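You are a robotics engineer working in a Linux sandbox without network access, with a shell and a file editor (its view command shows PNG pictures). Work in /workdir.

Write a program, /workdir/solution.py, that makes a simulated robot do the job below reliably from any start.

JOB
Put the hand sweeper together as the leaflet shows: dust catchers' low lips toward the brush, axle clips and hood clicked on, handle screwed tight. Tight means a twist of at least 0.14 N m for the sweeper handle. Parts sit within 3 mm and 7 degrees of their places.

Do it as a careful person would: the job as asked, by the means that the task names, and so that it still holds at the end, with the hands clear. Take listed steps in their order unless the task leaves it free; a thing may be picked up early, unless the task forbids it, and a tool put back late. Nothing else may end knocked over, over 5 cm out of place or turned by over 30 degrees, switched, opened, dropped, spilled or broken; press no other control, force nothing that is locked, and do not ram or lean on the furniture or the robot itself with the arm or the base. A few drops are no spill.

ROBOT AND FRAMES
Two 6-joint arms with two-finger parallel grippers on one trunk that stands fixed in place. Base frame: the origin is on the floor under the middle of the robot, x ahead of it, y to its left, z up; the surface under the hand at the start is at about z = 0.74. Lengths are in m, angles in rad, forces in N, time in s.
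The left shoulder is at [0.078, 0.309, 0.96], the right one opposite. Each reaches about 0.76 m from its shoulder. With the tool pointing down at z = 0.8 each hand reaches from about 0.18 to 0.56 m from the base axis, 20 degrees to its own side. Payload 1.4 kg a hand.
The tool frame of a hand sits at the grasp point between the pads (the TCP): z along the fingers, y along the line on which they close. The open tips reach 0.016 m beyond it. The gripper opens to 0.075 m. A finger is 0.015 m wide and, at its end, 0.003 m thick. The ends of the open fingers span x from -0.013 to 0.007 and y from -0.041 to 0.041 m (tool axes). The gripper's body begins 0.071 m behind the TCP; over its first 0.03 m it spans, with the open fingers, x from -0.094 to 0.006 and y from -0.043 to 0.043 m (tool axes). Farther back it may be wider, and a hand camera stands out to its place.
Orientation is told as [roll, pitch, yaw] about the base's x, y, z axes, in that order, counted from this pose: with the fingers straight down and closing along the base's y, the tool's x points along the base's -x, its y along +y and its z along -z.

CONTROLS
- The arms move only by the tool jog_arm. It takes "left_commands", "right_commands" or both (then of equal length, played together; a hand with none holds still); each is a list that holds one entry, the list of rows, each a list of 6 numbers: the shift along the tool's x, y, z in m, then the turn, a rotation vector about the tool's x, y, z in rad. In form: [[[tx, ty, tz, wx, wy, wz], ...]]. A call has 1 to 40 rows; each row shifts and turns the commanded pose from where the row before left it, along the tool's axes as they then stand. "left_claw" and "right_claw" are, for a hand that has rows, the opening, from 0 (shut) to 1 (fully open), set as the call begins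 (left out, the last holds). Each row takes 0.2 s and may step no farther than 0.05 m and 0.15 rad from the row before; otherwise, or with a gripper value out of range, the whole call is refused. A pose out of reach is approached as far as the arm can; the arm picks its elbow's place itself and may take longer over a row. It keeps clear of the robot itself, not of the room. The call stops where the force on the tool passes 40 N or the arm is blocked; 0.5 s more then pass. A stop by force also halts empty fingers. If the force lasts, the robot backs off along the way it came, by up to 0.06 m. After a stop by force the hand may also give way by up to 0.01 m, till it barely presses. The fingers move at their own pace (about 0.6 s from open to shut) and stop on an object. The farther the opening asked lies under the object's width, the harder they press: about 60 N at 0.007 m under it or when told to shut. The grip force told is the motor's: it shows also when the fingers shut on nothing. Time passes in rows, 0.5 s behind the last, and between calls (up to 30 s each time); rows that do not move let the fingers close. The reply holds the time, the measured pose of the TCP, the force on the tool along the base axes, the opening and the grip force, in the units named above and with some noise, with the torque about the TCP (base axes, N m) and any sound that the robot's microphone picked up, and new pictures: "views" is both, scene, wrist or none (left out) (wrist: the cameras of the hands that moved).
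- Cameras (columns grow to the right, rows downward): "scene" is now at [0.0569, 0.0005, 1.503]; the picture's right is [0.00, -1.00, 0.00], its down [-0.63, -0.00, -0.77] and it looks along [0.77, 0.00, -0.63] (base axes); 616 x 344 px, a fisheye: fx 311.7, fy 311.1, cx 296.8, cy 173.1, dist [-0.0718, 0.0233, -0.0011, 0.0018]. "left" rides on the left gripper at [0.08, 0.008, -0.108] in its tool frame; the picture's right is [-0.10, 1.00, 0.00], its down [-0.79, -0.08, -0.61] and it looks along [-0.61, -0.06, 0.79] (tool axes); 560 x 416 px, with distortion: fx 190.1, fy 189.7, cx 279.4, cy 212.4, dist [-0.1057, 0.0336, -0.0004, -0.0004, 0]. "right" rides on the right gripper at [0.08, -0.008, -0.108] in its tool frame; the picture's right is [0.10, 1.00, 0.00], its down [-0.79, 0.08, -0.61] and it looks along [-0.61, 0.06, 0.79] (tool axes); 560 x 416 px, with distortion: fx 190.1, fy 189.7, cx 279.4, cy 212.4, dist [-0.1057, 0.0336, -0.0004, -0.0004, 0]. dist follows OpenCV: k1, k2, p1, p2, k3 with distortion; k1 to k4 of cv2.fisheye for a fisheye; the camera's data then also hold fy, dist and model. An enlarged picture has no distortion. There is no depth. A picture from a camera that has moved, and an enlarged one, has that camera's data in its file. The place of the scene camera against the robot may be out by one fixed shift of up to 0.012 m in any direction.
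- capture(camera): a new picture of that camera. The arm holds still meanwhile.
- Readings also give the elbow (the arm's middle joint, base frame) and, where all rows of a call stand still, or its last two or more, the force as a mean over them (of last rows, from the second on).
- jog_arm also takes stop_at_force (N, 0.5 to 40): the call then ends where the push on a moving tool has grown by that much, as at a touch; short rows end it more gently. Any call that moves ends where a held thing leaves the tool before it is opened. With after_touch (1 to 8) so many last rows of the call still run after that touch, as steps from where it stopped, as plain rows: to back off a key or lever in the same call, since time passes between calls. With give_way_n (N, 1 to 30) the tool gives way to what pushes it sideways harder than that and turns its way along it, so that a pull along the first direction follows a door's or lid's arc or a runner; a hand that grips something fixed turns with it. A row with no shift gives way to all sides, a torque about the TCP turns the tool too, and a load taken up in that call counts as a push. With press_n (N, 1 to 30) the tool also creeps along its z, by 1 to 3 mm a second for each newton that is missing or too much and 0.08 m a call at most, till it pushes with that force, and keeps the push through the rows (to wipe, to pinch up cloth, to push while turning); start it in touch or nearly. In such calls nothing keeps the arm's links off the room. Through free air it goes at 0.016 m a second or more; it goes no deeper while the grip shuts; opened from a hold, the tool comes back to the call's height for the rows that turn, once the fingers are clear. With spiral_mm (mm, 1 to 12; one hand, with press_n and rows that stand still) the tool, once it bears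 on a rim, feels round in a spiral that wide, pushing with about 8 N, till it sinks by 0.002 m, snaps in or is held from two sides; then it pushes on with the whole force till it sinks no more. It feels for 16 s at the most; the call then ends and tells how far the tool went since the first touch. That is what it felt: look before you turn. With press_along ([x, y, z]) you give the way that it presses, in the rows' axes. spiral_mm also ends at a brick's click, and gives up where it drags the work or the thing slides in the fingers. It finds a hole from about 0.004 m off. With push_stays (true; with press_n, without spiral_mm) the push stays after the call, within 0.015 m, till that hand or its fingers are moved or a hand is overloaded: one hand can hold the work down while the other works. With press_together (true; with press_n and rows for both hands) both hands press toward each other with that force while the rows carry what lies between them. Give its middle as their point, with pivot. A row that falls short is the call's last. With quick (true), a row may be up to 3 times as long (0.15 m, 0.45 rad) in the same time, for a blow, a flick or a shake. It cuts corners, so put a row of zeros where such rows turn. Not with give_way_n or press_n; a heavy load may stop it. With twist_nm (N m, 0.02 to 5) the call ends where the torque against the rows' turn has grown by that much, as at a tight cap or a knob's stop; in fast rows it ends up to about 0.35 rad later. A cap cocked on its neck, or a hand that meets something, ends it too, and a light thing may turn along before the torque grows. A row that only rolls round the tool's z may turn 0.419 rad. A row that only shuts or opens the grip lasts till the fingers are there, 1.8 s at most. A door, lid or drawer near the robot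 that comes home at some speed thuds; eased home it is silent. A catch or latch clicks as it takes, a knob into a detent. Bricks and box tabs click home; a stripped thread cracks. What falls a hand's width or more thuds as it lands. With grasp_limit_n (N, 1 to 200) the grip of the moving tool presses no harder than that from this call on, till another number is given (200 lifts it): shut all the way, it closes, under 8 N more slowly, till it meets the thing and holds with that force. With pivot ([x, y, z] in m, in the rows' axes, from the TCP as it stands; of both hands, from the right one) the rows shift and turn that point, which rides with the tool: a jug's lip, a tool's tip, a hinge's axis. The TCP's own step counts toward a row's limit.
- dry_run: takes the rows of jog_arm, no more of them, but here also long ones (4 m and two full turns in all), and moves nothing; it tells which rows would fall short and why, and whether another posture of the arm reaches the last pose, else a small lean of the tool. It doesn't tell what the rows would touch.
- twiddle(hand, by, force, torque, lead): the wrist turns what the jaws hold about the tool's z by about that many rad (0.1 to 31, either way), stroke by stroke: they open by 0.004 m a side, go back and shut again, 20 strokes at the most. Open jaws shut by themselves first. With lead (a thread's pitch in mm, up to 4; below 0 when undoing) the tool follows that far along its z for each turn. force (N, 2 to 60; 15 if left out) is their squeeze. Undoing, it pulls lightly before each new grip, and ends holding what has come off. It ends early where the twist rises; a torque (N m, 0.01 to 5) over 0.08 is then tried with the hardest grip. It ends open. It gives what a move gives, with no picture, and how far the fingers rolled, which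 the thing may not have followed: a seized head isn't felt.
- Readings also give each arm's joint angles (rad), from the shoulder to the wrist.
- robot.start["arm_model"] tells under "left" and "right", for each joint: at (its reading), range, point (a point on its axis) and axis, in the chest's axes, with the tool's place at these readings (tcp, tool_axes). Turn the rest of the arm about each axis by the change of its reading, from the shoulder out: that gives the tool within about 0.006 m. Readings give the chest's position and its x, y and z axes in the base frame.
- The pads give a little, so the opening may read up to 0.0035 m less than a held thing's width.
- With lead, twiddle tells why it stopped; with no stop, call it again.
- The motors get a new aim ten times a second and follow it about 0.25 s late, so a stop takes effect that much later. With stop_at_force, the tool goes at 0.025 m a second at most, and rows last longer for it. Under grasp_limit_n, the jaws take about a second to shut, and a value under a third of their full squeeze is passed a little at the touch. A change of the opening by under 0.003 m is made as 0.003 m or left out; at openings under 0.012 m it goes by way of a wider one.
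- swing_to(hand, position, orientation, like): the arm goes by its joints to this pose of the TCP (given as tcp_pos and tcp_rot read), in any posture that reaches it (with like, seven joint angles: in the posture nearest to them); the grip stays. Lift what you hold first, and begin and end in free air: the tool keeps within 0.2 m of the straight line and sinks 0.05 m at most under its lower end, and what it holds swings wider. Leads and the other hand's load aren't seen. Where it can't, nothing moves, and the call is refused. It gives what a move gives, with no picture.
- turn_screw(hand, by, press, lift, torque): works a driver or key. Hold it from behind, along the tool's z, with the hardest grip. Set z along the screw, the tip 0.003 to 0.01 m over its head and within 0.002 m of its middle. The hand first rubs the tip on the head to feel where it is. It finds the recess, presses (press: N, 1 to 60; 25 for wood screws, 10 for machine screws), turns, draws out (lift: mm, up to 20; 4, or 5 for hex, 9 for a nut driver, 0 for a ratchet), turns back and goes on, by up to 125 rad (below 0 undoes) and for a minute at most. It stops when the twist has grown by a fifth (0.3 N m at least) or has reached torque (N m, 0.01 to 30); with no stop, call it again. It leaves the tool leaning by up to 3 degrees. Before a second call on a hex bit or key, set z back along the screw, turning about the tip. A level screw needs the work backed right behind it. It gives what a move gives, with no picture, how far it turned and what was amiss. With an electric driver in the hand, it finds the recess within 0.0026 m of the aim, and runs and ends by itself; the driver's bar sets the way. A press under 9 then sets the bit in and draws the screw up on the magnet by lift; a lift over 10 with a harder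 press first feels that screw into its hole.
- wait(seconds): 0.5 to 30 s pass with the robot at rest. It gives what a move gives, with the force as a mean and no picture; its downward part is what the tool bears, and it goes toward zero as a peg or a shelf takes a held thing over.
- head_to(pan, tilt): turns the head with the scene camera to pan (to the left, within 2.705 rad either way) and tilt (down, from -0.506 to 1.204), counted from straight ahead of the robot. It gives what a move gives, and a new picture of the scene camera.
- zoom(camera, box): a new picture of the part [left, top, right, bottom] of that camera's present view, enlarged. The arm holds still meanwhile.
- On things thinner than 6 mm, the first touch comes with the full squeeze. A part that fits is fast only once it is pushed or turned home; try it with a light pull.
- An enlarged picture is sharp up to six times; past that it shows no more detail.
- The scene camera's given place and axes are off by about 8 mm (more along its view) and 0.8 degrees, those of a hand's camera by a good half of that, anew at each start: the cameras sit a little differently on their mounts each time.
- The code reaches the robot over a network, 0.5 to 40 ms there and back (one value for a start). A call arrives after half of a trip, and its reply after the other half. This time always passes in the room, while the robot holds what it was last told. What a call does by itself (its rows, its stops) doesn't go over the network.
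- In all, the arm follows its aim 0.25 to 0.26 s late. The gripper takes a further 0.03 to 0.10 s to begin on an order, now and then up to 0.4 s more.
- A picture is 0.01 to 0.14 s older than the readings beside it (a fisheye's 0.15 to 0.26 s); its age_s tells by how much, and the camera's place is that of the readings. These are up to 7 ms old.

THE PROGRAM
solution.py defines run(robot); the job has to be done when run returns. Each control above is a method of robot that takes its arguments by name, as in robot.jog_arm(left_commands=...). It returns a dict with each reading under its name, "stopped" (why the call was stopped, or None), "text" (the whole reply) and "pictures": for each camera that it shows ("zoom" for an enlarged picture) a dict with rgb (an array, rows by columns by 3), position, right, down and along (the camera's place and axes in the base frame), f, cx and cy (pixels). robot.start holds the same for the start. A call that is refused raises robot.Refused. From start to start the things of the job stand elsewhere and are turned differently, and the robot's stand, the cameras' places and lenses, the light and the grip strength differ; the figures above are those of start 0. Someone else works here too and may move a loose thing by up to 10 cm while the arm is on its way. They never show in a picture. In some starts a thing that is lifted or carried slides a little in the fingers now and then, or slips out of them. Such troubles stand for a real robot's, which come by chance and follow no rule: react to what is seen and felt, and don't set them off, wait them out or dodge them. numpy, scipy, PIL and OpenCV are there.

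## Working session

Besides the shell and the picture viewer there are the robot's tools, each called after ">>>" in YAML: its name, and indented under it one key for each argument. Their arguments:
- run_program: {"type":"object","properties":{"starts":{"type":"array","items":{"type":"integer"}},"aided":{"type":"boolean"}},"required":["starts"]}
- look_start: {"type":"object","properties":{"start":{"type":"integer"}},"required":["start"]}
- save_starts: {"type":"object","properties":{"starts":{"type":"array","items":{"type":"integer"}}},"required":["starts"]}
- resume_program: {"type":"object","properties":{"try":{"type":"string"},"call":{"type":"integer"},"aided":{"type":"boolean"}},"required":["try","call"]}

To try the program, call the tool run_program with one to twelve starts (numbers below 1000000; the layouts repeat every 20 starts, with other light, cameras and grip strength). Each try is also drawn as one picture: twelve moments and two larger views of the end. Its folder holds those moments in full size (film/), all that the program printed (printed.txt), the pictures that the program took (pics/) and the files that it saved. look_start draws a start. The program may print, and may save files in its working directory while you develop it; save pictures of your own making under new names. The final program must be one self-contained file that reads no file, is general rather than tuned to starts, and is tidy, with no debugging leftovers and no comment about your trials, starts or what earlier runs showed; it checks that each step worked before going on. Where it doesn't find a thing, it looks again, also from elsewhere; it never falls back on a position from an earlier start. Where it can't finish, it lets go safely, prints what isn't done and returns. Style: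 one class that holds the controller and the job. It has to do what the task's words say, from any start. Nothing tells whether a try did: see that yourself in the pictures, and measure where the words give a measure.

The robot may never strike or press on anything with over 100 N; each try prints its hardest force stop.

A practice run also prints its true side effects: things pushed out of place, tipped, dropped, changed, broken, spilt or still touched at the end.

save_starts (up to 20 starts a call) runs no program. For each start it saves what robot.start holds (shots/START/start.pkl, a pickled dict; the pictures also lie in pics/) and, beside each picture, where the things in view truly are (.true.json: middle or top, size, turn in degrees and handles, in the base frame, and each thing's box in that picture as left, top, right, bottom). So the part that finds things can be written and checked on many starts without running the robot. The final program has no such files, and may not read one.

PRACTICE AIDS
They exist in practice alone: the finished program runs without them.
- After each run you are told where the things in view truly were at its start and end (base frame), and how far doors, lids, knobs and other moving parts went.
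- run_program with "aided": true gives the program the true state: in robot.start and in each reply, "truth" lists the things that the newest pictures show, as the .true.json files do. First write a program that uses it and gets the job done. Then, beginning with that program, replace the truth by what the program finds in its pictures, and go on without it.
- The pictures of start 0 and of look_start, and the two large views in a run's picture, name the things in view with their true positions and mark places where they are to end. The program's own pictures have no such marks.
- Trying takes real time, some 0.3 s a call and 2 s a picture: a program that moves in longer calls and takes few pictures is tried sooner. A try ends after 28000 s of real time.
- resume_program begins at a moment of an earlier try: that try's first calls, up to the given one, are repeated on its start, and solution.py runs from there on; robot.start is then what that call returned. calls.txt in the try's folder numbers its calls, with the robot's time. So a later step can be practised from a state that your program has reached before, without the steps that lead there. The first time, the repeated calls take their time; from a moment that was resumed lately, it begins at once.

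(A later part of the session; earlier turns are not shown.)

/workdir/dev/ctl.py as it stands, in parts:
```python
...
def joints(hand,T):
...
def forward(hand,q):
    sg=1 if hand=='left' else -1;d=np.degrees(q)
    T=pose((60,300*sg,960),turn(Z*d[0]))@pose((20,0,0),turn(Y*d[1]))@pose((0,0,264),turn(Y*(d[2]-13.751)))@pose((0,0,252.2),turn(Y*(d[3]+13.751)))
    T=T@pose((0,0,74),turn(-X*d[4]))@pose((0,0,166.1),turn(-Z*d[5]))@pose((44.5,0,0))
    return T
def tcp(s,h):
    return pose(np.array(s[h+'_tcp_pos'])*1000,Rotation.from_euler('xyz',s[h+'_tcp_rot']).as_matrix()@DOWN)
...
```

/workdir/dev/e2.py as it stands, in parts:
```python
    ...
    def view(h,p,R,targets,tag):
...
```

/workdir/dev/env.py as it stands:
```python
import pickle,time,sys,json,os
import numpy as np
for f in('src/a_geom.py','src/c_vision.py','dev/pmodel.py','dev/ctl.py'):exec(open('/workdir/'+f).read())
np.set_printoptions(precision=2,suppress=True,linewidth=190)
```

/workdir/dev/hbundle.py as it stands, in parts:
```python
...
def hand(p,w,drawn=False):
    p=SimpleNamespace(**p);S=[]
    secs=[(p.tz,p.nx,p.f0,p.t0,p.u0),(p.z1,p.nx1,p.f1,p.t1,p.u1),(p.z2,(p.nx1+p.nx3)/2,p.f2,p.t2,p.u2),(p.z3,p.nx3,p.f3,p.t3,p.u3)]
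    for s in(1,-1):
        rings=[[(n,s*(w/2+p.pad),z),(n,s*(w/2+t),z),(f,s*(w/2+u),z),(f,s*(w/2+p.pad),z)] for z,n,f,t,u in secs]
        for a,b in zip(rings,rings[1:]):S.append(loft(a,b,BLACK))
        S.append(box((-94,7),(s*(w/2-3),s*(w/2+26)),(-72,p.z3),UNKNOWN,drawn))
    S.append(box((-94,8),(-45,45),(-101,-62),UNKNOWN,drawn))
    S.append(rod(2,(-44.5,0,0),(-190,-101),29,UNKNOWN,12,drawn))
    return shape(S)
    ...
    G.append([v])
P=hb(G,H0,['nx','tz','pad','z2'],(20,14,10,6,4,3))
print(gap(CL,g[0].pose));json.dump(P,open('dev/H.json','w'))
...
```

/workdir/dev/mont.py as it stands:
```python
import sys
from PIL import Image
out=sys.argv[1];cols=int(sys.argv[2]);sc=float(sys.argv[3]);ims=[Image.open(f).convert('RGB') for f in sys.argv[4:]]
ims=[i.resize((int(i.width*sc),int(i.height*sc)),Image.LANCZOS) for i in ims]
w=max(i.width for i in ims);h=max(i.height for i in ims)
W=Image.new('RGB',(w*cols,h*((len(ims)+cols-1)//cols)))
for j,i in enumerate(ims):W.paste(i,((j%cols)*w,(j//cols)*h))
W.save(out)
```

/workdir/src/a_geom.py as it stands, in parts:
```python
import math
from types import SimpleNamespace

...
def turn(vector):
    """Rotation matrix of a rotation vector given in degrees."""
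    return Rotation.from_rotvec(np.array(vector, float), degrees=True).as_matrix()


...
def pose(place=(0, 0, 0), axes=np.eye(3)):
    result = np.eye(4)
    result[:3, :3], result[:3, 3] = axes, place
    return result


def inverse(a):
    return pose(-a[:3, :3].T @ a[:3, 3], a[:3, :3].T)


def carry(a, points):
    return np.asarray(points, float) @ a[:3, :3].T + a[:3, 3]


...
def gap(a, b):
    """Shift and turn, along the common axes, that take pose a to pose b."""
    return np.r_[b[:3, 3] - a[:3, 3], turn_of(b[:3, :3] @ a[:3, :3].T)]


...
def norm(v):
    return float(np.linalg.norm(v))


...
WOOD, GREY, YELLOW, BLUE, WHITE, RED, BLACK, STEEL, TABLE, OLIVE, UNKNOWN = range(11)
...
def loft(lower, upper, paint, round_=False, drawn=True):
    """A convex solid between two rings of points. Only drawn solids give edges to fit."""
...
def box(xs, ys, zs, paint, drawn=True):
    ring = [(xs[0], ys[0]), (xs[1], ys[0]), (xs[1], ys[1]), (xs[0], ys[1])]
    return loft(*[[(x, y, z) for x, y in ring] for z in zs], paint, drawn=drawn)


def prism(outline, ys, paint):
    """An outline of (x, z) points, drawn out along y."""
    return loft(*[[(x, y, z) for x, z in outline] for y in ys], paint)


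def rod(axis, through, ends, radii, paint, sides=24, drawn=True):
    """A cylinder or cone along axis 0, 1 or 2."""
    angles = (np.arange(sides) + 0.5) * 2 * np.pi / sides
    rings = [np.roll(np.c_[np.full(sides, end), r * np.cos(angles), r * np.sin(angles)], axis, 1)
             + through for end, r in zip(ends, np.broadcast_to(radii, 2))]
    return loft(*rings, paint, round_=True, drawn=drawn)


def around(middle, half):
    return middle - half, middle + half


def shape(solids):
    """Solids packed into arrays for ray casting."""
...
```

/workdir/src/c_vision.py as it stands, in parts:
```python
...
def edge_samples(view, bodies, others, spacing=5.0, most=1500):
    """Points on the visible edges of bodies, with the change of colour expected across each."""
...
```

View /tmp/m.png

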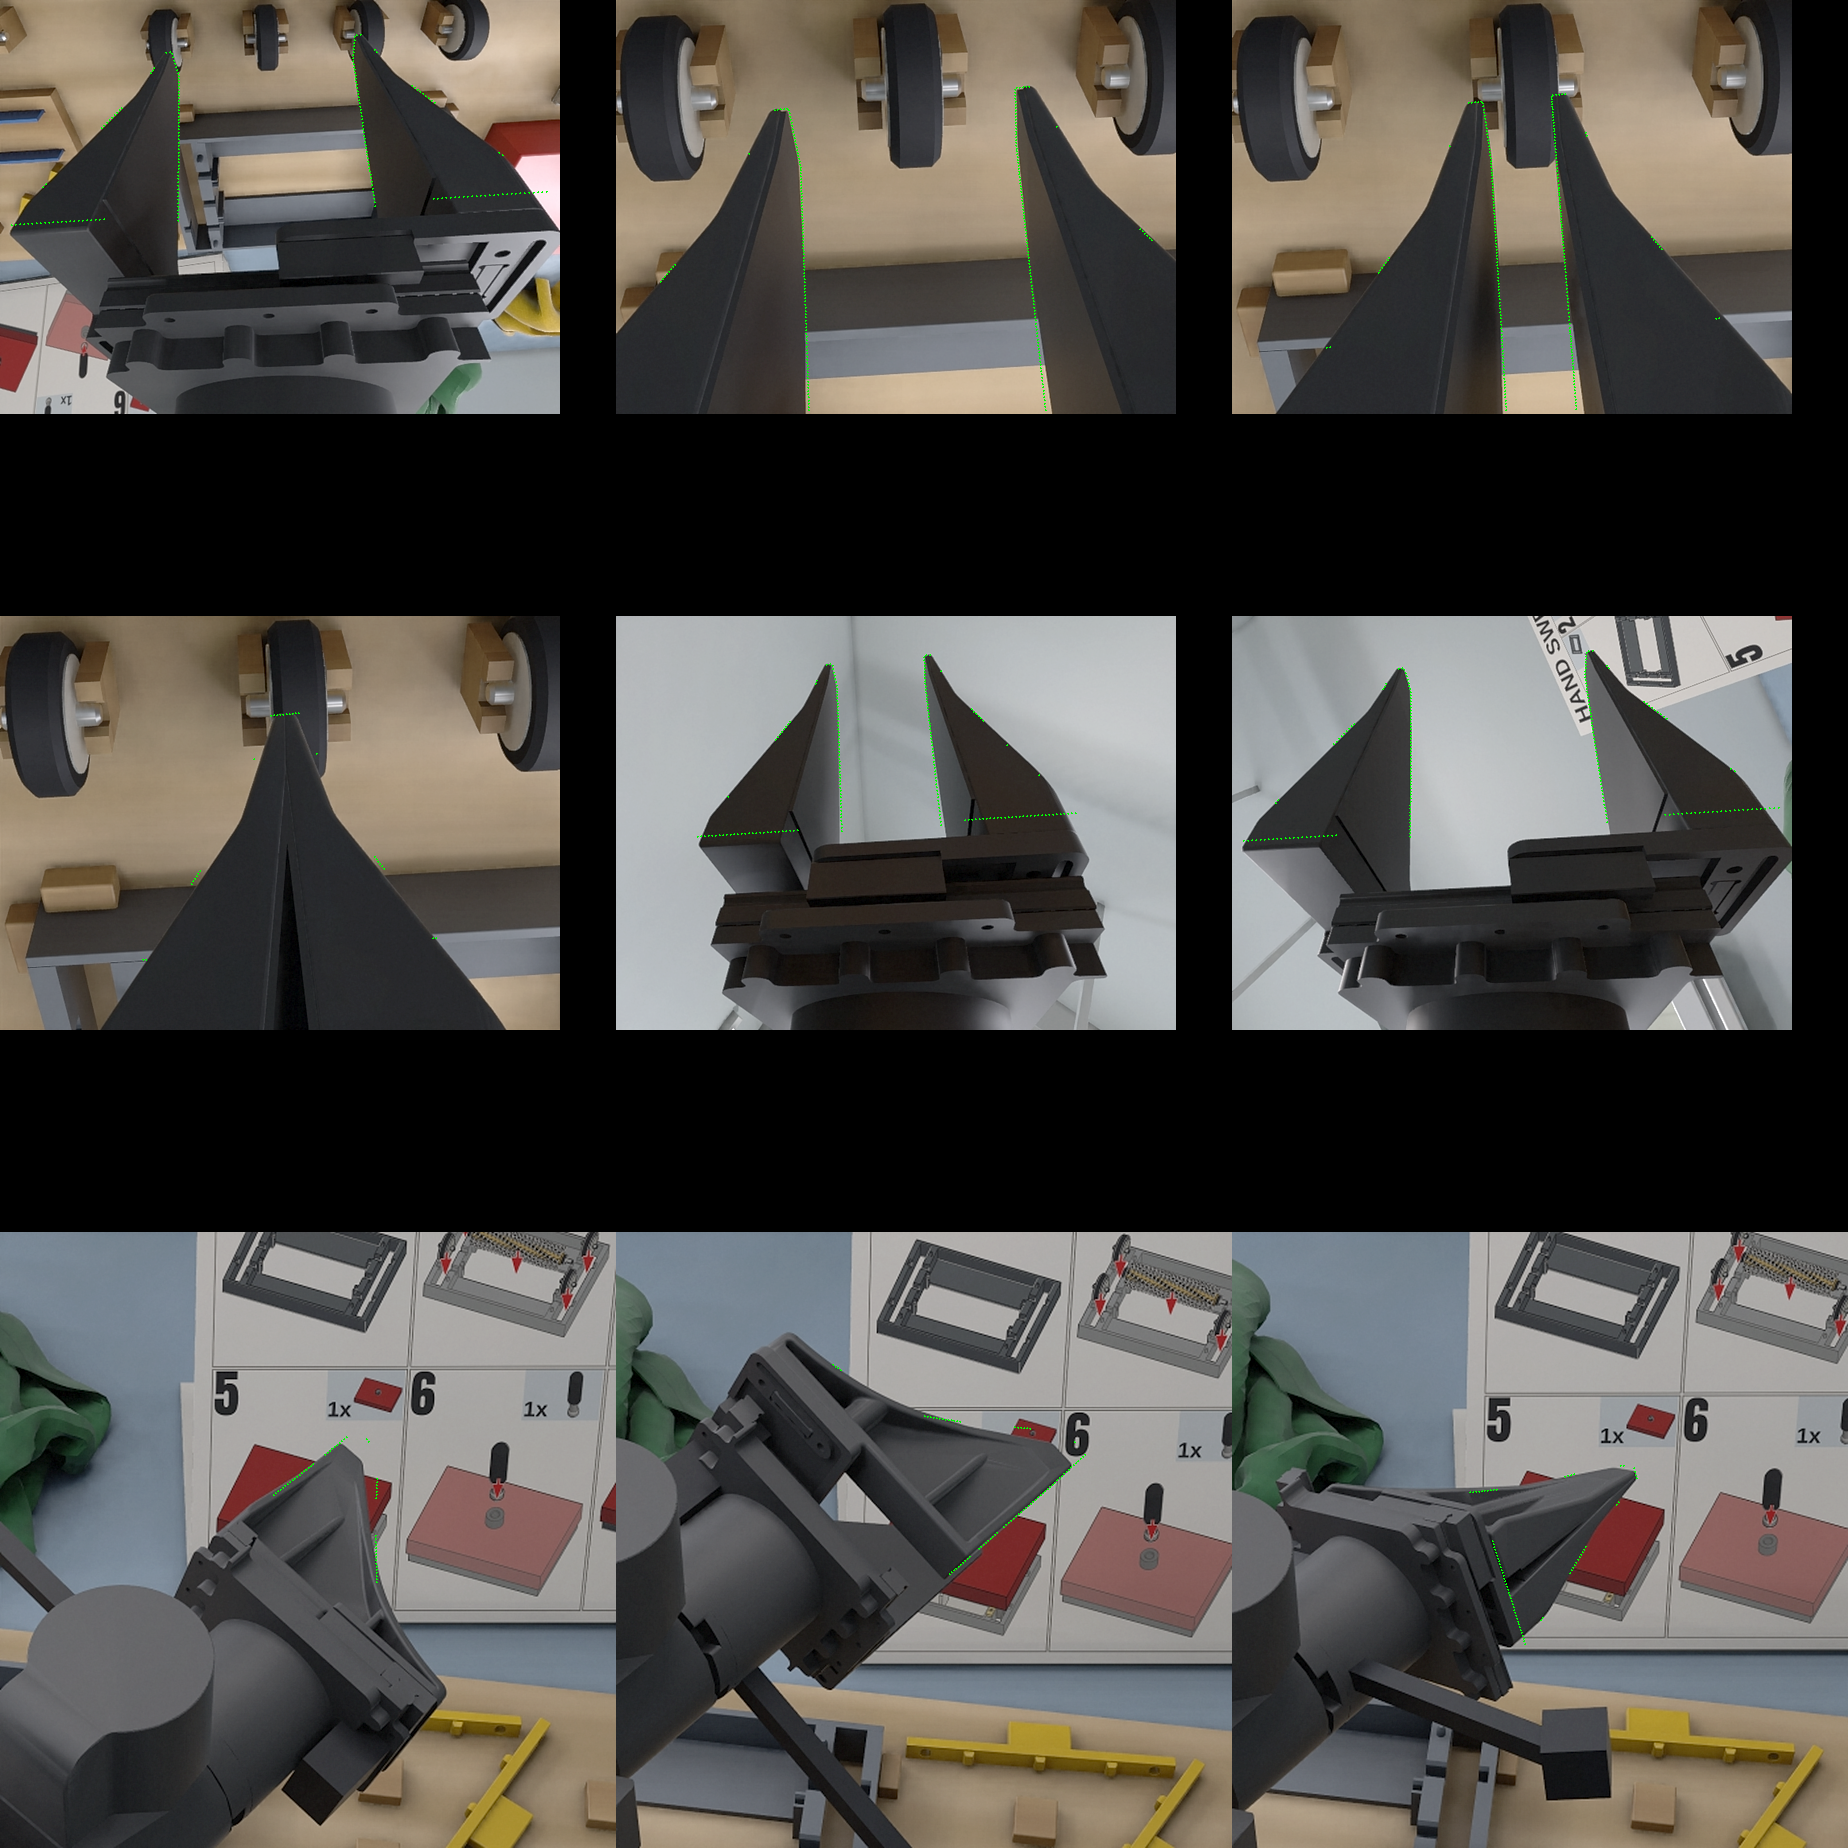

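```bash
cd /workdir; python - <<'E'
s=open('dev/hbundle.py').read()
s=s.replace("(f,s*(w/2+u),z)","(f,s*(w/2+t),z)").replace("box((-94,7),(s*(w/2-3),s*(w/2+26)),(-72,p.z3)","box((-94,10),(s*(w/2-3),s*(w/2+28)),(-72,-54)")
s=s.replace("['nx','tz','pad','z2']","['nx','tz','pad','z2','z3','u0','u1','u2','u3','nx1','nx3']")
open('dev/hbundle.py','w').write(s)
E
python dev/hbundle.py; python dev/mont.py /tmp/m.png 3 .8 /tmp/h03.png /tmp/h07.png /tmp/h10.png /tmp/h11.png /tmp/h12.png /tmp/h13.png
```

```text
0.65 [ 1.32 -0.38 10.38  2.56  2.02 -1.75]
0.631578947368421 [-4.24 -5.18 12.84 -0.78  2.23 -0.04]
0.851063829787234 [-1.45 -6.   12.3   0.86 -2.66  0.37]
0.76 [-2.62  1.85  6.28  3.19 -0.88 -0.08]
20 2393 0.5641454241537819 0.8123997791441173
14 2301 0.5793133420252065 0.7702639039932274
10 2383 0.575744859420898 0.7723932805449435
6 2289 0.580166011358672 0.7408598374850788
4 2388 0.5908710217755444 0.6871942250491718
3 2420 0.584297520661157 0.6950407789852074
f0=-6.54(~0.41) f1=-26.45(~0.50) f2=-45.22(~0.85) f3=-93.68(~2.77) z1=-11.39(~0.44) t0=2.54(~0.09) t1=7.40(~0.13) t2=18.26(~0.18) t3=27.30(~0.32)
[-0.83 -2.04  2.86 -0.18  0.18  0.29]
```

View /tmp/m.png

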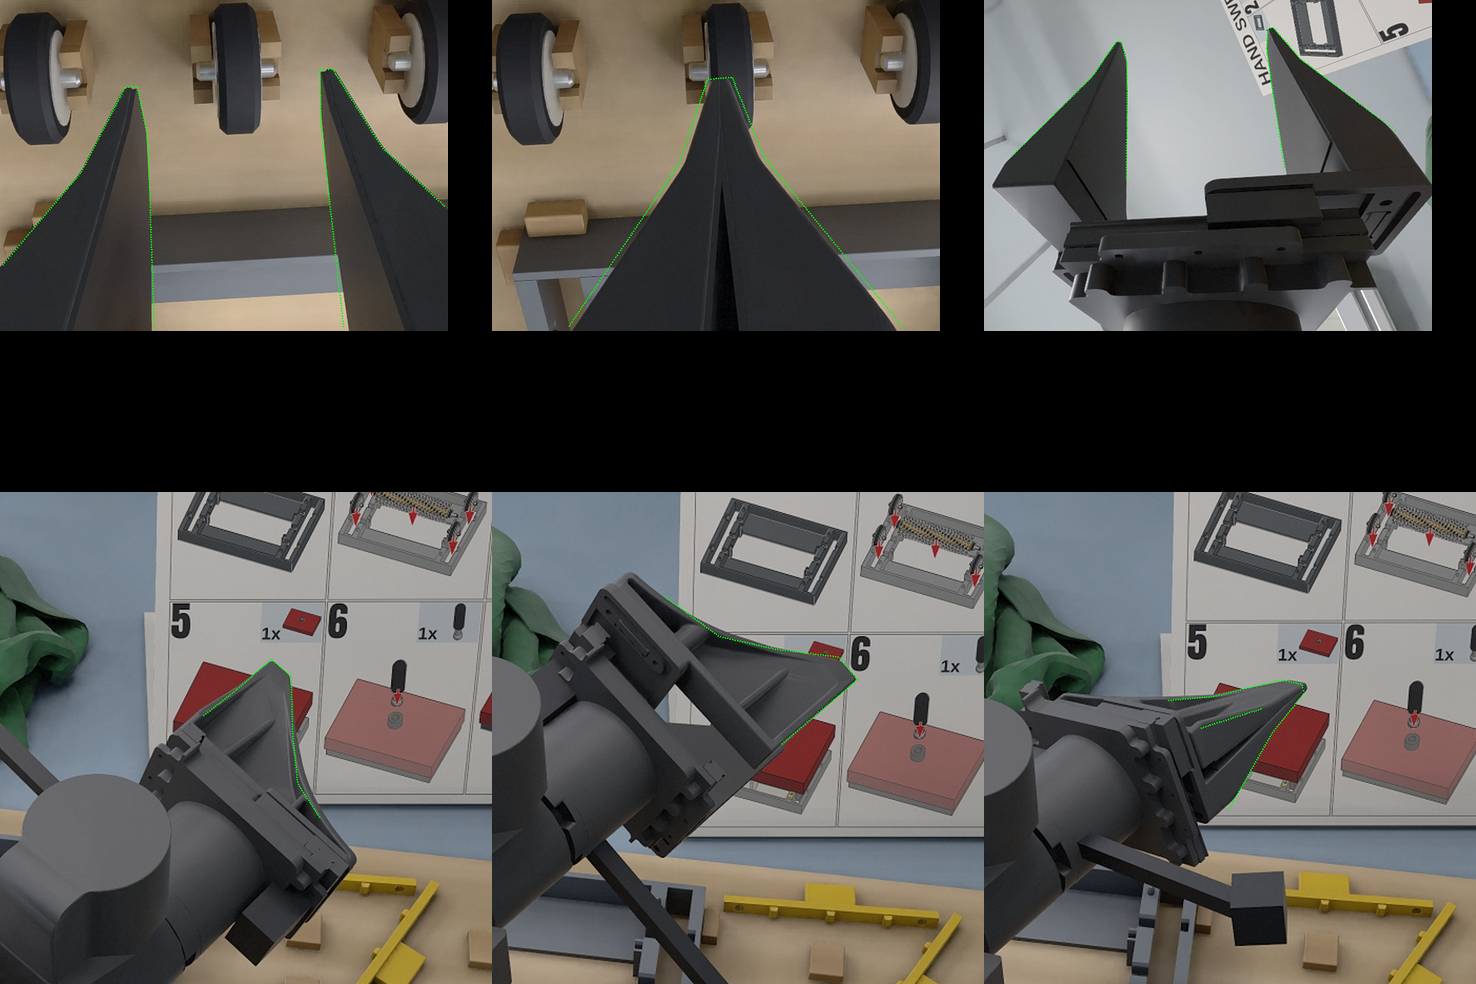

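```bash
cd /workdir; cat > /tmp/t4.py <<'E'
exec(open('dev/env.py').read())
L=pickle.load(open('runs/006_start0/e3.pkl','rb'))
def jac(h,q):
    T=forward(h,q);return np.array([gap(T,forward(h,q+1e-4*e))*np.r_[[1e-3]*3,[np.pi/180]*3]/1e-4 for e in np.eye(6)]).T
R=[]
for l in L:
    if l[1] is None and 'left_tcp_pos' in l[3]:
        s=l[3];q=joints('left',tcp(s,'left'))[0];c=joints('left',l[4]['left'])[0]
        tau=jac('left',q).T@np.r_[s['left_ft_force'],s['left_wrist_torque']]
        R.append(np.r_[c-q,tau,q,c]);
        if len(R)<14 or l[0] in('ramp','rampback'):print(l[0],(c-q)*1000,tau,np.array(s['left_ft_force']))
R=np.array(R)
for j in range(6):
    a=np.polyfit(R[:,j],R[:,6+j],1);print(j,a,np.std(np.polyval(a,R[:,j])-R[:,6+j]))
print(jac('left',q))
print(L[5][3]['left_joint angles'],joints('left',tcp(L[5][3],'left')))
E
python /tmp/t4.py
```

```text
step [ -2.1   14.2  -10.93   4.78   2.79   4.58] [-0.01  0.12  0.53  0.48 -0.07 -0.06] [-1.7  0.7  0.3]
step [  2.73  -2.67   2.65 -13.82   7.63   4.29] [-0.1  -0.02  0.65  0.66 -0.06 -0.07] [-2.6  0.8  0.8]
step [-5.76  8.6  -5.97  1.96 -3.14 -0.11] [ 0.28  0.33  0.64  0.43  0.15 -0.08] [-1.5  1.3 -0.3]
step [-3.1  -7.73  1.82  1.02  4.72  4.85] [-0.22 -0.27 -1.02 -0.83 -0.11  0.06] [ 3.2 -1.7 -0.3]
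step [ 6.6   7.2  -1.38 -3.42 -2.63  5.53] [-0.05  0.36  1.44  1.19  0.01 -0.06] [-4.8  1.6  0.5]
step [ -1.65 -10.21   3.68  -2.69   7.56   4.21] [ 0.41  0.16  0.18  0.08  0.12 -0.08] [ 0.   1.1 -0.3]
step [-4.53  0.88 -0.44 -9.73  5.64  3.65] [ 0.25 -0.5  -0.9  -0.57  0.05  0.03] [ 2.6 -0.4  0.6]
step [ 7.18 -6.29  9.44  0.82  0.84  0.36] [-0.22 -0.21 -0.62 -0.5  -0.12  0.07] [ 1.7 -1.2 -0.1]
step [-1.76  9.08  4.92  0.06 -4.91  1.81] [ 0.03 -0.6  -0.76 -0.4   0.01  0.04] [ 1.6 -0.6  1. ]
step [ -1.49 -11.6    3.93   4.28   8.08  -2.3 ] [ 0.2  -0.18 -0.74 -0.62  0.04  0.09] [ 2.5 -0.6 -0.3]
step [ -0.24 -13.25  -0.89  -2.42   5.6   -3.86] [ 0.11  0.47  0.25 -0.04  0.01  0.05] [ 0.1  0.1 -1.2]
step [-0.48  4.08  4.02  1.14 -8.79  2.35] [-0.08 -0.05  0.16  0.17 -0.   -0.01] [-0.8  0.1  0.3]
step [ 6.06 -1.25 -4.88 -2.98  2.34  6.74] [-0.1   0.87  1.76  1.25 -0.03 -0.15] [-4.8  1.7 -0.6]
ramp [ 2.78 -1.75 -5.38 -1.31  1.82  1.41] [-0.06 -0.12 -0.71 -0.64 -0.06  0.14] [ 2.3 -1.2 -0.5]
ramp [ 2.83 -0.87 -3.07  0.89  2.07  4.3 ] [-0.09  0.3   0.98  0.79 -0.02 -0.02] [-3.2  0.9  0.2]
ramp [ 2.88  2.51 -4.29  4.61  3.77  4.28] [-0.36 -0.02  0.23  0.26 -0.12 -0.02] [-1.1 -0.4  0.4]
ramp [ 4.45  4.17 -1.68  5.7   3.95  6.66] [ 0.01 -0.33 -0.66 -0.47 -0.    0.02] [ 1.8 -0.6  0.2]
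ramp [3.25 4.45 1.52 2.59 5.19 4.61] [-0.24 -0.37 -0.9  -0.67 -0.09  0.02] [ 2.5 -1.4  0.1]
ramp [3.78 6.18 0.46 0.73 4.84 8.67] [ 0.01  0.06  0.45  0.42  0.01 -0.05] [-1.5  0.6  0.4]
ramp [2.53 8.17 2.48 3.15 8.21 6.98] [ 0.02 -0.76 -0.75 -0.29 -0.05 -0.03] [ 1.3 -0.3  1.5]
ramp [4.23 9.59 3.42 5.11 5.55 9.16] [-0.19 -0.37 -0.53 -0.32 -0.05  0.01] [ 1.1 -0.8  0.5]
ramp [ 3.13 11.94  4.52  0.12  7.55  6.93] [-0.27 -0.32 -0.18  0.02 -0.11  0.03] [-0.2 -0.6  0.8]
ramp [ 3.29 14.6  -4.9   7.27  8.66 10.48] [-0.3  -0.32  0.12  0.28 -0.16 -0.01] [-1.4 -0.2  1.1]
ramp [ 4.14 16.49 -2.6   9.16  5.51  6.64] [ 0.33 -0.3  -0.06  0.1   0.12 -0.08] [-0.2  1.   0.8]
ramp [ 3.17 13.13  1.13  5.21  7.7   7.16] [-0.02  0.15  0.91  0.78 -0.03 -0.07] [-3.2  1.1  0.6]
rampback [-0.14  9.92 -1.92  1.81  7.24  6.32] [-0.21  0.01  0.25  0.25 -0.11  0.03] [-1.1 -0.2  0.3]
rampback [-0.29  8.16 -3.88 -0.21  3.03  4.45] [-0.29 -0.29 -0.11  0.07 -0.14  0.04] [-0.4 -0.6  0.8]
rampback [-1.51  5.66 -3.75 -3.9   0.94  1.67] [ 0.01  0.32  1.05  0.84  0.02 -0.08] [-3.3  1.2  0.3]
rampback [-3.47  4.03 -6.07 -0.22  0.02 -0.09] [-0.33  0.56  0.93  0.59 -0.12 -0.02] [-2.6  0.1 -0.6]
rampback [-2.37  1.66 -6.29  1.91 -1.62  0.06] [-0.28  0.02  0.17  0.17 -0.08  0.04] [-0.8 -0.5  0.2]
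rampback [-3.45  1.02 -9.83  0.03 -3.73 -2.86] [ 0.01  0.66  0.56  0.16  0.03 -0.02] [-0.7  0.3 -1.4]
rampback [ -5.18  -1.69 -10.12  -2.05  -6.1   -5.09] [-0.04  0.94  1.24  0.68  0.03 -0.07] [-2.7  0.9 -1.4]
rampback [ -5.88  -2.37 -11.77  -0.77  -3.74  -1.16] [ 0.35  0.1   0.35  0.31  0.17 -0.04] [-0.8  1.1  0.2]
rampback [-5.48 -4.9  -6.56  1.17 -5.71 -4.99] [ 0.14 -0.05 -0.63 -0.59  0.06  0.02] [ 2.4 -0.5 -0.6]
rampback [-5.75 -7.01 -8.   -0.7  -3.56  0.24] [ 0.24  0.1   0.01 -0.02  0.11  0.04] [ 0.4  0.3 -0.2]
rampback [-5.19 -8.14 -8.08 -2.36 -5.7  -2.15] [ 0.09 -0.05 -0.3  -0.23  0.06  0.  ] [ 1.2 -0.2 -0.1]
rampback [ -4.92 -10.83  -8.92  -5.8   -7.65   0.48] [0.04 0.62 0.7  0.33 0.06 0.  ] [-1.3  0.5 -1.1]
0 [-25.85   0.02] 0.21717690103886284
1 [-14.06   0.02] 0.3704738993266609
2 [-57.71  -0.1 ] 0.6148321225377856
3 [-17.67   0.03] 0.486262854559282
4 [-7.26  0.01] 0.08857180462048314
5 [-2.21 -0.  ] 0.050589530442941184
[[ 0.15 -0.12 -0.3  -0.23  0.06  0.  ]
 [ 0.41  0.04  0.11  0.08  0.16 -0.04]
 [ 0.   -0.41 -0.23  0.01 -0.   -0.  ]
 [ 0.    0.33  0.33  0.33  0.93 -0.15]
 [ 0.    0.94  0.94  0.94 -0.33 -0.02]
 [ 1.   -0.   -0.    0.    0.14  0.99]]
[0.342, 0.733, 0.0, 1.365, 0.874, 1.621, 0.335] (array([-0.34,  0.74,  1.36,  0.88,  0.05,  0.34]), 437.2568573395812)
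```

```bash
cd /workdir; cat > /tmp/t4.py <<'E'
exec(open('dev/env.py').read())
L=pickle.load(open('runs/006_start0/e3.pkl','rb'))
q0=None
for l in L:
    if l[1] is None and 'left_tcp_pos' in l[3] and l[0] in('ramp','rampback','wait'):
        s=l[3];q=joints('left',tcp(s,'left'))[0];c=joints('left',l[4]['left'])[0];j=np.array(s['left_joint angles'])[[0,1,3,4,5,6]]*[-1,1,1,1,1,1]
        if q0 is None:q0=c;j0=j-(q-c);T0=l[4]['left']
        print(l[0][:5],np.round((c-q0)*1000)[0],np.round((j-j0)*1000),np.round((q-q0)*1000,1),gap(T0,tcp(s,'left'))[:3])
E
python /tmp/t4.py
```

```text
ramp 0.0 [-3.  2.  5.  1. -2. -1.] [-2.8  1.7  5.4  1.3 -1.8 -1.4] [-2.63 -0.6  -1.98]
ramp 2.0 [-1.  4.  5.  1. -2. -0.] [-0.8  2.9  5.1  1.1 -0.1 -2.3] [-2.23  0.5  -2.38]
ramp 4.0 [ 3.  4.  5.  3.  0. -0.] [ 1.1  1.5  8.3 -0.6  0.2 -0.3] [-2.33  1.4  -2.58]
ramp 6.0 [ 3.  2.  5.  3.  2. -0.] [ 1.6  1.8  7.7  0.3  2.1 -0.7] [-2.23  1.9  -2.58]
ramp 8.0 [6. 4. 7. 5. 2. 4.] [4.8 3.5 6.5 5.4 2.8 3.4] [-2.73  3.5  -2.98]
ramp 10.0 [ 8.  4.  8. 10.  5.  4.] [6.2 3.8 9.5 9.3 5.2 1.3] [-4.23  5.2  -3.78]
ramp 12.0 [11.  4. 10.  8.  3.  7.] [9.5 3.8 9.5 8.8 3.8 5. ] [-3.73  6.1  -3.78]
ramp 14.0 [11.  4. 12.  8.  9.  6.] [ 9.8  4.4 10.6  8.9  8.4  4.8] [-3.83  7.1  -4.28]
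ramp 16.0 [15.  4. 12. 15.  7.  9.] [12.9  4.1 11.5 15.9  8.5  9.1] [-5.23  8.8  -4.28]
ramp 18.0 [17.  4. 19. 14.  9.  9.] [14.7  3.4 22.9 10.7  9.3  7.5] [-7.13 10.5  -6.68]
ramp 20.0 [17.  6. 21. 14. 14. 16.] [15.9  3.5 22.6 10.8 14.5 13.4] [-6.63 11.5  -6.68]
ramp 22.0 [20.  9. 21. 17. 14. 14.] [18.8  8.9 20.9 16.8 14.3 14.8] [-7.73 13.1  -8.38]
rampb 20.0 [20. 11. 21. 21. 14. 14.] [20.1 10.1 21.9 18.2 12.8 13.7] [-8.43 13.7  -9.08]
rampb 18.0 [18. 11. 21. 21. 14. 14.] [18.3  9.8 21.9 18.2 15.  13.6] [-8.53 13.3  -8.98]
rampb 16.0 [18. 11. 21. 21. 14. 14.] [17.5 10.3 19.8 19.9 15.1 14.3] [-8.43 12.9  -8.68]
rampb 14.0 [18. 11. 19. 15. 14. 14.] [17.5 10.  20.1 14.2 14.  14.1] [-7.23 12.3  -8.68]
rampb 12.0 [17. 11. 17. 10. 12. 13.] [14.4 10.3 18.3 10.1 13.6 11.9] [-6.23 10.6  -8.48]
rampb 10.0 [15.  9. 17. 12. 14. 14.] [13.4  9.  19.8 10.  13.7 12.9] [-6.63 10.3  -8.28]
rampb 8.0 [15.  9. 17. 10. 12. 13.] [13.2  9.7 18.1 10.1 14.1 13.1] [-6.23 10.1  -8.18]
rampb 6.0 [13.  9. 14. 10.  9.  9.] [11.9  8.4 17.8  6.8  9.7  7.2] [-5.63  8.8  -7.58]
rampb 4.0 [11.  9. 10.  3.  9.  9.] [ 9.5  8.9 10.6  2.8  9.7  9. ] [-2.93  6.7  -6.18]
rampb 2.0 [10.  9. 10.  3.  5.  4.] [ 7.7  9.  10.   2.7  5.6  1.8] [-3.23  5.6  -6.08]
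rampb 0.0 [6. 9. 7. 3. 5. 4.] [5.2 8.1 8.1 2.4 5.7 2.1] [-2.83  4.3  -5.28]
rampb -2.0 [ 4.  9.  7.  3.  5. -1.] [ 2.9  8.8  6.9  3.8  5.7 -2.5] [-3.23  3.6  -5.28]
wait -2.0 [ 3.  8.  7.  3.  5. -1.] [ 1.6  8.8  5.3  3.6  6.2 -3.3] [-2.83  3.   -4.88]
```

```bash
cd /workdir; python - <<'E'
import pickle
s=pickle.load(open('shots/0/start.pkl','rb'))
for h in('left','right'):
    m=s['arm_model'][h];print(h,[(j['range']) for j in (m['joints'] if 'joints' in m else m)] if True else m)
E
cat > src/b_model.py <<'E'
def clearance(bodies, points, radii, far=12.0):
    """The least room between balls and (shape, pose) bodies, told up to far."""
    least = far
    for form, place in bodies:
        local, reach = carry(inverse(place), points), far + radii[:, None]
        near = np.flatnonzero(((local > form.low.min(0) - reach) & (local < form.high.max(0) + reach)).all(1))
        local = local[near]
        outside = np.maximum(form.low - local[:, None], local[:, None] - form.high).clip(0)
        apart = np.linalg.norm(outside, axis=2)
        point, solid = np.nonzero(apart < reach[near])
        if len(point):
            planes = form.planes[solid]
            depth = (np.einsum('pkc,pc->pk', planes[:, :, :3], local[point]) - planes[:, :, 3]).max(1)
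            room = np.where(depth > 0, np.maximum(depth, apart[point, solid]), depth)
            least = min(least, float((room - radii[near[point]]).min()))
    return least


# ---------------------------------------------------------------- the kit (mm)
# The board's axes are the working frame: x away from the robot, y to its left, z up from its top.

SIDES = (1, -1)
ORIGIN = (0, 0, 0)
TABLE_TOP = -9
NEST = (40, 0, 0)
AXLE_HEIGHT = 20.5
WHEEL_STANDS = [(-110.5, y, AXLE_HEIGHT) for y in (90, 30, -30, -90)]
ROLLER_STAND = (-120.5, -265.3, 20.2)
COMB_STANDS = [(-55.1, -265.4, 2), (-15.1, -265.4, 2)]
HANDLE_STAND = (125, -365, 4)


def board_shape():
    solids = [box((-160, 160), (-410, 410), (TABLE_TOP, 0), WOOD),
              box((-260, 420), (-600, 700), (-40, TABLE_TOP), TABLE, drawn=False),
              box((-68, -2.2), around(-265.4, 85.2), (0, 9.7), WOOD),
              box(around(HANDLE_STAND[0], 20.1), around(HANDLE_STAND[1], 20.1), (0, 15.7), WOOD)]
    cradles = [(stand, 7.5, 13.6) for stand in WHEEL_STANDS] + [(ROLLER_STAND, 76, 82.2)]
    for s in SIDES:
        for t in SIDES:
            solids += [box((NEST[0] + t * 76.9, NEST[0] + t * 86.3), (s * 85.3, s * 106.7), (0, 9.7), WOOD),
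                       box((NEST[0] + t * 51.4, NEST[0] + t * 72.8), (s * 110.7, s * 120.2), (0, 9.7), WOOD),
                       box(around(60 + t * 25, 11.7), (-245 + s * 45.4, -245 + s * 66), (0, 7.3), WOOD)]
        for (x, y, _), inner, outer in cradles:
            ys = (y + s * inner, y + s * outer)
            solids.append(box(around(x, 9.7), ys, (0, 17.5), WOOD))
            solids += [box((x + t * 4.5, x + t * 9.7), ys, (17.5, 22.6), WOOD) for t in SIDES]
    return shape(solids)


def frame_shape():
    solids = []
    for s in SIDES:
        solids += [box((s * 72.1, s * 76), (-110, 110), (0, 28), GREY),
                   box((s * 30, s * 72.1), (-76, 76), (0, 4), GREY),
                   box((-72.1, 72.1), (s * 107, s * 110), (0, 28), GREY)]
        for ys, notches in (((s * 76, s * 86.1), (-36, 0, 36)), ((s * 102, s * 107), (-36, 36))):
            solids.append(box((-72.1, 72.1), ys, (0, 17.7), GREY))
            starts = [(-72.1, -72.1)] + [(x + 3.4, x + 5) for x in notches]
            ends = [(x - 3.4, x - 5) for x in notches] + [(72.1, 72.1)]
            for (a, a_top), (b, b_top) in zip(starts, ends):
                solids.append(prism([(a, 17.7), (b, 17.7), (b, 26), (b_top, 28), (a_top, 28), (a, 26)], ys, GREY))
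        for t in SIDES:
            peg, ys = (t * 58, s * 81, 0), (s * 71, s * 76)
            solids += [rod(2, peg, (28, 31.8), 2.4, GREY, 12), rod(2, peg, (31.8, 34.6), (2.4, 1.2), GREY, 12),
                       box(around(t * 25, 4.55), ys, (0, 16), GREY)]
            cheek = ((4.55, 16), (1.8, 16), (1.8, 26), (2.9, 28), (4.55, 28))
            solids += [prism([(t * 25 + u * x, z) for x, z in cheek], ys, GREY) for u in SIDES]
    return shape(solids)


def wheel_shape():
    return shape([rod(1, ORIGIN, (-4, 4), 20, BLACK), rod(1, ORIGIN, (-6.6, 6.6), 14.6, WHITE),
                  rod(1, ORIGIN, (-12.3, 12.3), 3, STEEL, 12)]
                 + [rod(1, ORIGIN, (s * 4, s * 6), (20, 18), BLACK) for s in SIDES])


def roller_shape():
    return shape([rod(1, ORIGIN, (-66.5, 66.5), 18.5, BLACK), rod(1, ORIGIN, (-75, 75), 7.3, BLACK),
                  rod(1, ORIGIN, (-84, 84), 3, STEEL, 12)])


def clip_shape():
    return shape([box((-68.1, 68.1), (-4.9, 4.9), (0, 5.8), YELLOW),
                  box((-15.8, 15.8), (-2.7, 2.7), (5.8, 24.6), YELLOW)]
                 + [box(around(x, 2.3), (-4, 4), (-3, 0), YELLOW) for x in (-36, 0, 36)]
                 + [rod(2, (s * 58, 0, 0), (-0.02, 5.82), 2.8, BLACK, 12) for s in SIDES])


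def comb_shape():
    return shape([box((-1.45, 1.45), (-75.5, 75.5), (8, 17.9), BLUE),
                  box((-1.45, 1.45), (-15.8, 15.8), (17.9, 35.9), BLUE),
                  box((-1, 1), (-70, 70), (0, 8), UNKNOWN, drawn=False)])


def catcher_shape():
    """Its low lip is at +x."""
    return shape([box((-20.35, 20.35), (-74.9, 74.9), (0, 2), WHITE),
                  box((-20.35, -18), (-74.9, 74.9), (2, 22), WHITE),
                  box((18, 20.35), (-74.9, 74.9), (2, 6.7), WHITE),
                  box((-17.4, 12), (-2.3, 2.3), (2, 45.9), WHITE)]
                 + [box((-18, 18), (s * 72.6, s * 74.9), (2, 22), WHITE) for s in SIDES])


def hood_shape():
    return shape([box((-79.35, 79.35), (-113.3, 113.3), (0, 36.6), RED), rod(2, ORIGIN, (36.6, 56.6), 14, BLACK)])


def handle_shape():
    return shape([rod(2, ORIGIN, (0, 53.3), 8.1, STEEL), rod(2, ORIGIN, (53.3, 128), 13.4, BLACK),
                  rod(2, ORIGIN, (128, 134), (13.4, 9.8), BLACK)])


# ---------------------------------------------------------------- hands and arms

DOWN = np.diag([-1.0, 1.0, -1.0])
PAD = np.array([-2.0, 0.0, 10.0])
FINGER_FRONT = 6.5
FINGER_CUTS = np.array([(16, -6.5, 2.5), (-11.4, -26.5, 7.4), (-38, -45.2, 18.3), (-60, -93.7, 27.3)])  # z, back, thick
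FRICTION = np.array([4.5, 13.0, 6.5, 4.5, 6.0, 6.0]) / 1000
LONGEST = 516.2


@functools.lru_cache(maxsize=None)
def hand_shape(opening):
    solids = [box((-94, 10), (-46, 46), (-101, -62), UNKNOWN, drawn=False),
              rod(2, (-44.5, 0, 0), (-270, -101), 42, UNKNOWN, 12, drawn=False),
              box((-15, 85), (-14, 14), (-142, -116), UNKNOWN, drawn=False),
              box((72, 110), (-24, 24), (-138, -109), UNKNOWN, drawn=False)]
    for s in SIDES:
        inner = s * opening / 2
        rings = [[(FINGER_FRONT, inner, z), (FINGER_FRONT, inner + s * thick, z),
                  (back, inner + s * thick, z), (back, inner, z)] for z, back, thick in FINGER_CUTS]
        solids += [loft(a, b, BLACK) for a, b in zip(rings, rings[1:])]
        solids.append(box((-94, 10), (inner - s * 3, inner + s * 28), (-72, -52), UNKNOWN, drawn=False))
    return shape(solids)


@functools.lru_cache(maxsize=None)
def hand_balls(opening):
    """Centres and radii of balls that cover the hand, in the tool's axes."""
    balls = [(88, 0, -118, 28)] + [(x, 0, -128, 11) for x in range(0, 80, 15)]
    balls += [(-44.5, 0, z, 44) for z in range(-125, -280, -30)]
    balls += [(x, y, z, 11) for x in np.linspace(-87, 0, 7) for y in np.linspace(-38, 38, 6) for z in (-72, -95)]
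    for z in (16, 14, 11, 8, 4, 0, -5, -11, -18, -25, -32, -39, -46, -53, -60, -68):
        back, thick = (np.interp(-z, -FINGER_CUTS[:, 0], FINGER_CUTS[:, k]) for k in (1, 2))
        balls += [(x, s * (opening / 2 + out), z, max(-z - 5, 0) / 15) for s in SIDES for out in (0, thick)
                  for x in np.linspace(back, FINGER_FRONT, 4 + int(-back / 12))]
    balls = np.array(balls, float)
    return balls[:, :3], balls[:, 3]


def first_joint(side):
    return np.array([60.0, 300.0 if side == 'left' else -300.0, 960.0])


def joints_of(side, tool):
    """The six joint angles for a tool pose in the base frame, and how far the arm stretches for it."""
    x, y, z = tool[:3, :3].T
    wrist = tool[:3, 3] - 166.1 * z - 44.5 * x - first_joint(side)
    swing = math.atan2(wrist[1], wrist[0])
    out = np.array([math.cos(swing), math.sin(swing), 0])
    pitch = math.atan2(z @ out, z[2]) % math.tau
    far, high = wrist @ out - 20 - 74 * math.sin(pitch), wrist[2] - 74 * math.cos(pitch)
    stretch = math.hypot(far, high)
    elbow = math.acos(max(-1, min(0.998, (stretch ** 2 - 264 ** 2 - 252.2 ** 2) / (2 * 264 * 252.2))))
    shoulder = math.atan2(far, high) - math.atan2(252.2 * math.sin(elbow), 264 + 252.2 * math.cos(elbow))
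    hinge = Z * math.sin(pitch) - out * math.cos(pitch)
    aside = math.asin(max(-1, min(1, z[1] * out[0] - z[0] * out[1])))
    return np.array([swing, shoulder, elbow, pitch - shoulder - elbow, aside,
                     math.atan2(-y @ hinge, -x @ hinge)]), stretch


def tool_of(side, joints):
    a = np.degrees(joints)
    links = ((first_joint(side), Z), (20 * X, Y), (264 * Z, Y), (252.2 * Z, Y), (74 * Z, -X), (166.1 * Z, -Z))
    turns = turn([axis * angle for (_, axis), angle in zip(links, a)])
    tool = np.eye(4)
    for (offset, _), axes in zip(links, turns):
        tool = tool @ pose(offset, axes)
    return tool @ pose(44.5 * X)
E
python - <<'E'
s=open('/workdir/src/a_geom.py').read()
if 'functools' not in s: open('/workdir/src/a_geom.py','w').write(s.replace('import math\n','import functools\nimport math\n'))
E
cat > dev/env.py <<'E'
import pickle,time,sys,json,os,glob
import numpy as np
for f in sorted(glob.glob('/workdir/src/*.py')):exec(open(f).read())
exec(open('/workdir/dev/draw.py').read())
np.set_printoptions(precision=2,suppress=True,linewidth=190)
E
cat > dev/draw.py <<'E'
def draw(view,bodies,others=(),sc=1,spacing=3,im=None,col=(0,255,0)):
    s=edge_samples(view,bodies,list(others)+view.hidden_by,spacing,most=6000)
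    if im is None:
        im=(255*(view.rgb/255)**.7).astype(np.uint8)
        im=np.ascontiguousarray(cv2.resize(im,None,fx=sc,fy=sc,interpolation=cv2.INTER_CUBIC)[:,:,::-1])
    for u in s.pixels: cv2.circle(im,tuple(((u+.5)*sc*16-8).astype(int)),8,col,-1,cv2.LINE_8,4)
    return im
def load_pic(f):
    import json
    from PIL import Image
    p=json.load(open(f[:-4]+'.json'));p['rgb']=np.array(Image.open(f).convert('RGB'));return p
E
cat runs/007_start0/pics/*zoom.json | head -c 700; python - <<'E'
exec(open('/workdir/dev/env.py').read())
for p in((220,500,1000),(200,420,1050),(190,300,1050),(260,300,990),(200,300,1000)):
    T=pose(p,DOWN);q,L=joints_of('left',T);print(p,q,L,gap(T,tool_of('left',q)))
E
```

```text
{"position": [0.0425, 0.0135, 1.4824], "right": [0.1509, -0.9885, 0.0], "down": [-0.7743, -0.1182, -0.6216], "along": [0.6145, 0.0938, -0.7833], "f": 1205.2, "cx": 259.6, "cy": 359.5, "age_s": 0.168}{"position": [0.0425, 0.0135, 1.4824], "right": [0.1509, -0.9885, 0.0], "down": [-0.7743, -0.1182, -0.6216], "along": [0.6145, 0.0938, -0.7833], "f": 1763.2, "cx": 104.2, "cy": 484.3, "age_s": 0.188}{"position": [0.4386, 0.068, 0.91], "right": [0.5635, 0.8211, 0.0914], "down": [-0.5894, 0.3221, 0.7409], "along": [0.5788, -0.4713, 0.6655], "f": 347.0, "cx": 258.3, "cy": 82.5, "age_s": 0.034}{"position": [0.0425, 0.0135, 1.4824], "right": [0.1509, -0.9885, 0.0], "down": [-0.7743, -0.1182, -0.6216],(220, 500, 1000) [ 0.77  0.05  1.45  1.64  0.   -0.77] 386.30889754375835 [ 0.  0.  0.  0. -0. -0.]
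(200, 420, 1050) [ 0.58 -0.16  1.45  1.85  0.   -0.58] 386.0085512906551 [ 0.  0.  0.  0. -0. -0.]
(190, 300, 1050) [ 0.   -0.33  1.57  1.89  0.    0.  ] 364.4670904210694 [ 0.  0.  0.  0. -0.  0.]
(260, 300, 990) [ 0.   -0.1   1.65  1.6   0.    0.  ] 351.2182512341862 [-0.  0. -0.  0.  0.  0.]
(200, 300, 1000) [ 0.   -0.33  1.78  1.69  0.    0.  ] 324.8326646136437 [-0.  0.  0.  0.  0.  0.]Traceback (most recent call last):
  File "<stdin>", line 4, in <module>
TypeError: string indices must be integers, not 'str'
```

```bash
cd /workdir; python - <<'E'
import pickle
s=pickle.load(open('shots/0/start.pkl','rb'))
m=s['arm_model']['left'];print(m)
E
grep -h "joint angles" runs/007_start0/printed.txt; python - <<'E'
exec(open('/workdir/dev/env.py').read())
L=pickle.load(open('/workdir/runs/006_start0/e3.pkl','rb'))
print(L[5][3]['text'][:200])
for s in range(20):
    d=pickle.load(open(f'/workdir/shots/{s}/start.pkl','rb'));print(s,d['left_tcp_pos'],d['left_tcp_rot'],d['right_tcp_pos'],d['right_tcp_rot'],d['left_gripper_width'],d['head pan, tilt'])
E
```

```text
{'at': [-0.48887, 0.08919, 0.0, 1.76313, 1.28927, 1.58092, -0.48712], 'range': [[-2.58309, 3.01942], [-1.53589, 2.05949], [0.0, 0.0], [0.03491, 3.05433], [-1.53589, 1.53589], [0.03491, 3.10669], [-2.05949, 2.05949]], 'point': [[0.06, 0.3, -0.0409], [0.0777, 0.3094, 0.0], [0.0777, 0.3094, 0.0], [0.0984, 0.3204, 0.263], [0.3209, 0.4388, 0.2525], [0.3558, 0.4574, 0.1785], [0.3208, 0.4391, 0.1432]], 'axis': [[0.0, 0.0, -1.0], [-0.4697, 0.8828, 0.0], [0.0, 0.0, 0.0], [-0.4697, 0.8828, 0.0], [-0.4697, 0.8828, 0.0], [0.8828, 0.4697, 0.0], [0.0047, -0.009, 0.9999]], 'slides': [False, False, False, False, False, False, False], 'tcp': [0.2761, 0.4402, 0.0124], 'tool_axes': [[-1.0, -0.0019, 0.0047], [-0.0018, 1.0, 0.009], [-0.0047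, 0.009, -0.9999]]}
left_joint angles: [0.559, 0.405, 0.0, 2.19, -1.098, 1.52, 0.01]
right_joint angles: [0.08, -0.017, 0.0, 1.843, 1.326, 1.567, 0.082]
time_s: 7.9
left_tcp_pos: [0.4704, 0.1469, 0.84]
left_tcp_rot: [-0.008, -0.175, -0.002]
left_ft_force: [-1.5, 1.3, -0.3]
left_wrist_torque: [0.03, -0.03, -0.02]
left_gripper_width: 0.0749
left_finger_
0 [0.276, 0.4401, 0.9724] [0.008, 0.005, 0.002] [0.2828, -0.1763, 0.9994] [0.011, -0.002, 0.004] 0.0749 [0.005, 0.686]
1 [0.3119, 0.1162, 0.9746] [-0.01, -0.002, -0.003] [0.3431, -0.1939, 0.9743] [0.007, 0.0, 0.0] 0.0749 [-0.044, 1.042]
2 [0.2746, 0.4446, 1.0051] [0.012, 0.004, 0.002] [0.334, -0.2096, 0.9745] [0.007, -0.003, 0.0] 0.0749 [0.56, 0.899]
3 [0.2694, 0.4527, 0.9737] [0.003, 0.005, 0.003] [0.2544, -0.0991, 1.0138] [0.004, -0.001, 0.005] 0.0749 [-0.105, 0.789]
4 [0.2533, 0.0999, 1.0098] [-0.009, 0.002, -0.004] [0.3423, -0.1955, 0.9744] [0.01, -0.004, 0.002] 0.0749 [0.609, 0.845]
5 [0.3079, 0.1334, 0.9741] [0.005, -0.009, -0.002] [0.3453, -0.1913, 0.9751] [0.012, -0.005, 0.0] 0.075 [0.588, 1.201]
6 [0.3068, 0.1201, 0.9742] [0.005, 0.021, -0.007] [0.3012, -0.1412, 0.9744] [0.007, 0.0, 0.007] 0.075 [0.291, 0.913]
7 [0.2906, 0.417, 0.9734] [0.006, 0.005, 0.002] [0.2851, -0.173, 1.032] [0.009, -0.002, 0.0] 0.075 [0.12, 1.201]
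8 [0.2815, 0.4376, 1.0139] [0.002, -0.009, 0.003] [0.3363, -0.2065, 0.9751] [0.012, -0.007, 0.002] 0.075 [0.077, 1.201]
9 [0.2775, 0.4403, 0.9712] [0.009, 0.002, 0.003] [0.34, -0.2004, 0.9747] [0.009, -0.005, 0.0] 0.075 [0.138, 0.78]
10 [0.2657, 0.0598, 0.9748] [-0.01, 0.002, -0.005] [0.3021, -0.2524, 1.0278] [0.007, -0.001, 0.001] 0.0751 [0.072, 0.766]
11 [0.2909, 0.4171, 0.9712] [0.007, 0.004, 0.005] [0.2715, -0.1937, 1.0278] [0.011, -0.002, 0.0] 0.0751 [0.293, 1.201]
12 [0.2618, 0.074, 0.9745] [-0.003, 0.005, -0.004] [0.3001, -0.148, 1.0242] [0.017, -0.016, 0.005] 0.075 [-0.04, 1.012]
13 [0.2702, 0.0469, 1.0004] [-0.003, -0.012, -0.003] [0.3079, -0.2461, 0.9743] [0.01, -0.005, 0.002] 0.0751 [0.463, 1.031]
14 [0.3066, 0.1285, 0.9746] [-0.005, 0.002, -0.006] [0.33, -0.2151, 0.9745] [0.009, -0.002, 0.0] 0.075 [0.379, 1.201]
15 [0.2904, 0.4147, 0.972] [0.01, 0.01, 0.002] [0.3079, -0.2434, 0.9742] [0.007, 0.005, 0.003] 0.075 [0.033, 0.841]
16 [0.3203, 0.0971, 0.9742] [0.005, -0.005, 0.0] [0.3497, -0.2637, 0.9746] [0.007, -0.003, 0.002] 0.075 [0.438, 1.201]
17 [0.3132, 0.1132, 0.9752] [-0.009, -0.002, -0.004] [0.3453, -0.2452, 0.9747] [0.009, -0.007, 0.002] 0.0751 [0.112, 1.201]
18 [0.2744, 0.4475, 1.0229] [0.014, -0.004, 0.002] [0.3385, -0.2013, 0.9746] [0.007, 0.0, 0.0] 0.0749 [-0.103, 1.201]
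19 [0.2925, 0.411, 0.9705] [0.007, 0.009, 0.003] [0.3411, -0.2867, 0.9742] [0.007, -0.003, 0.0] 0.075 [0.351, 1.201]
```

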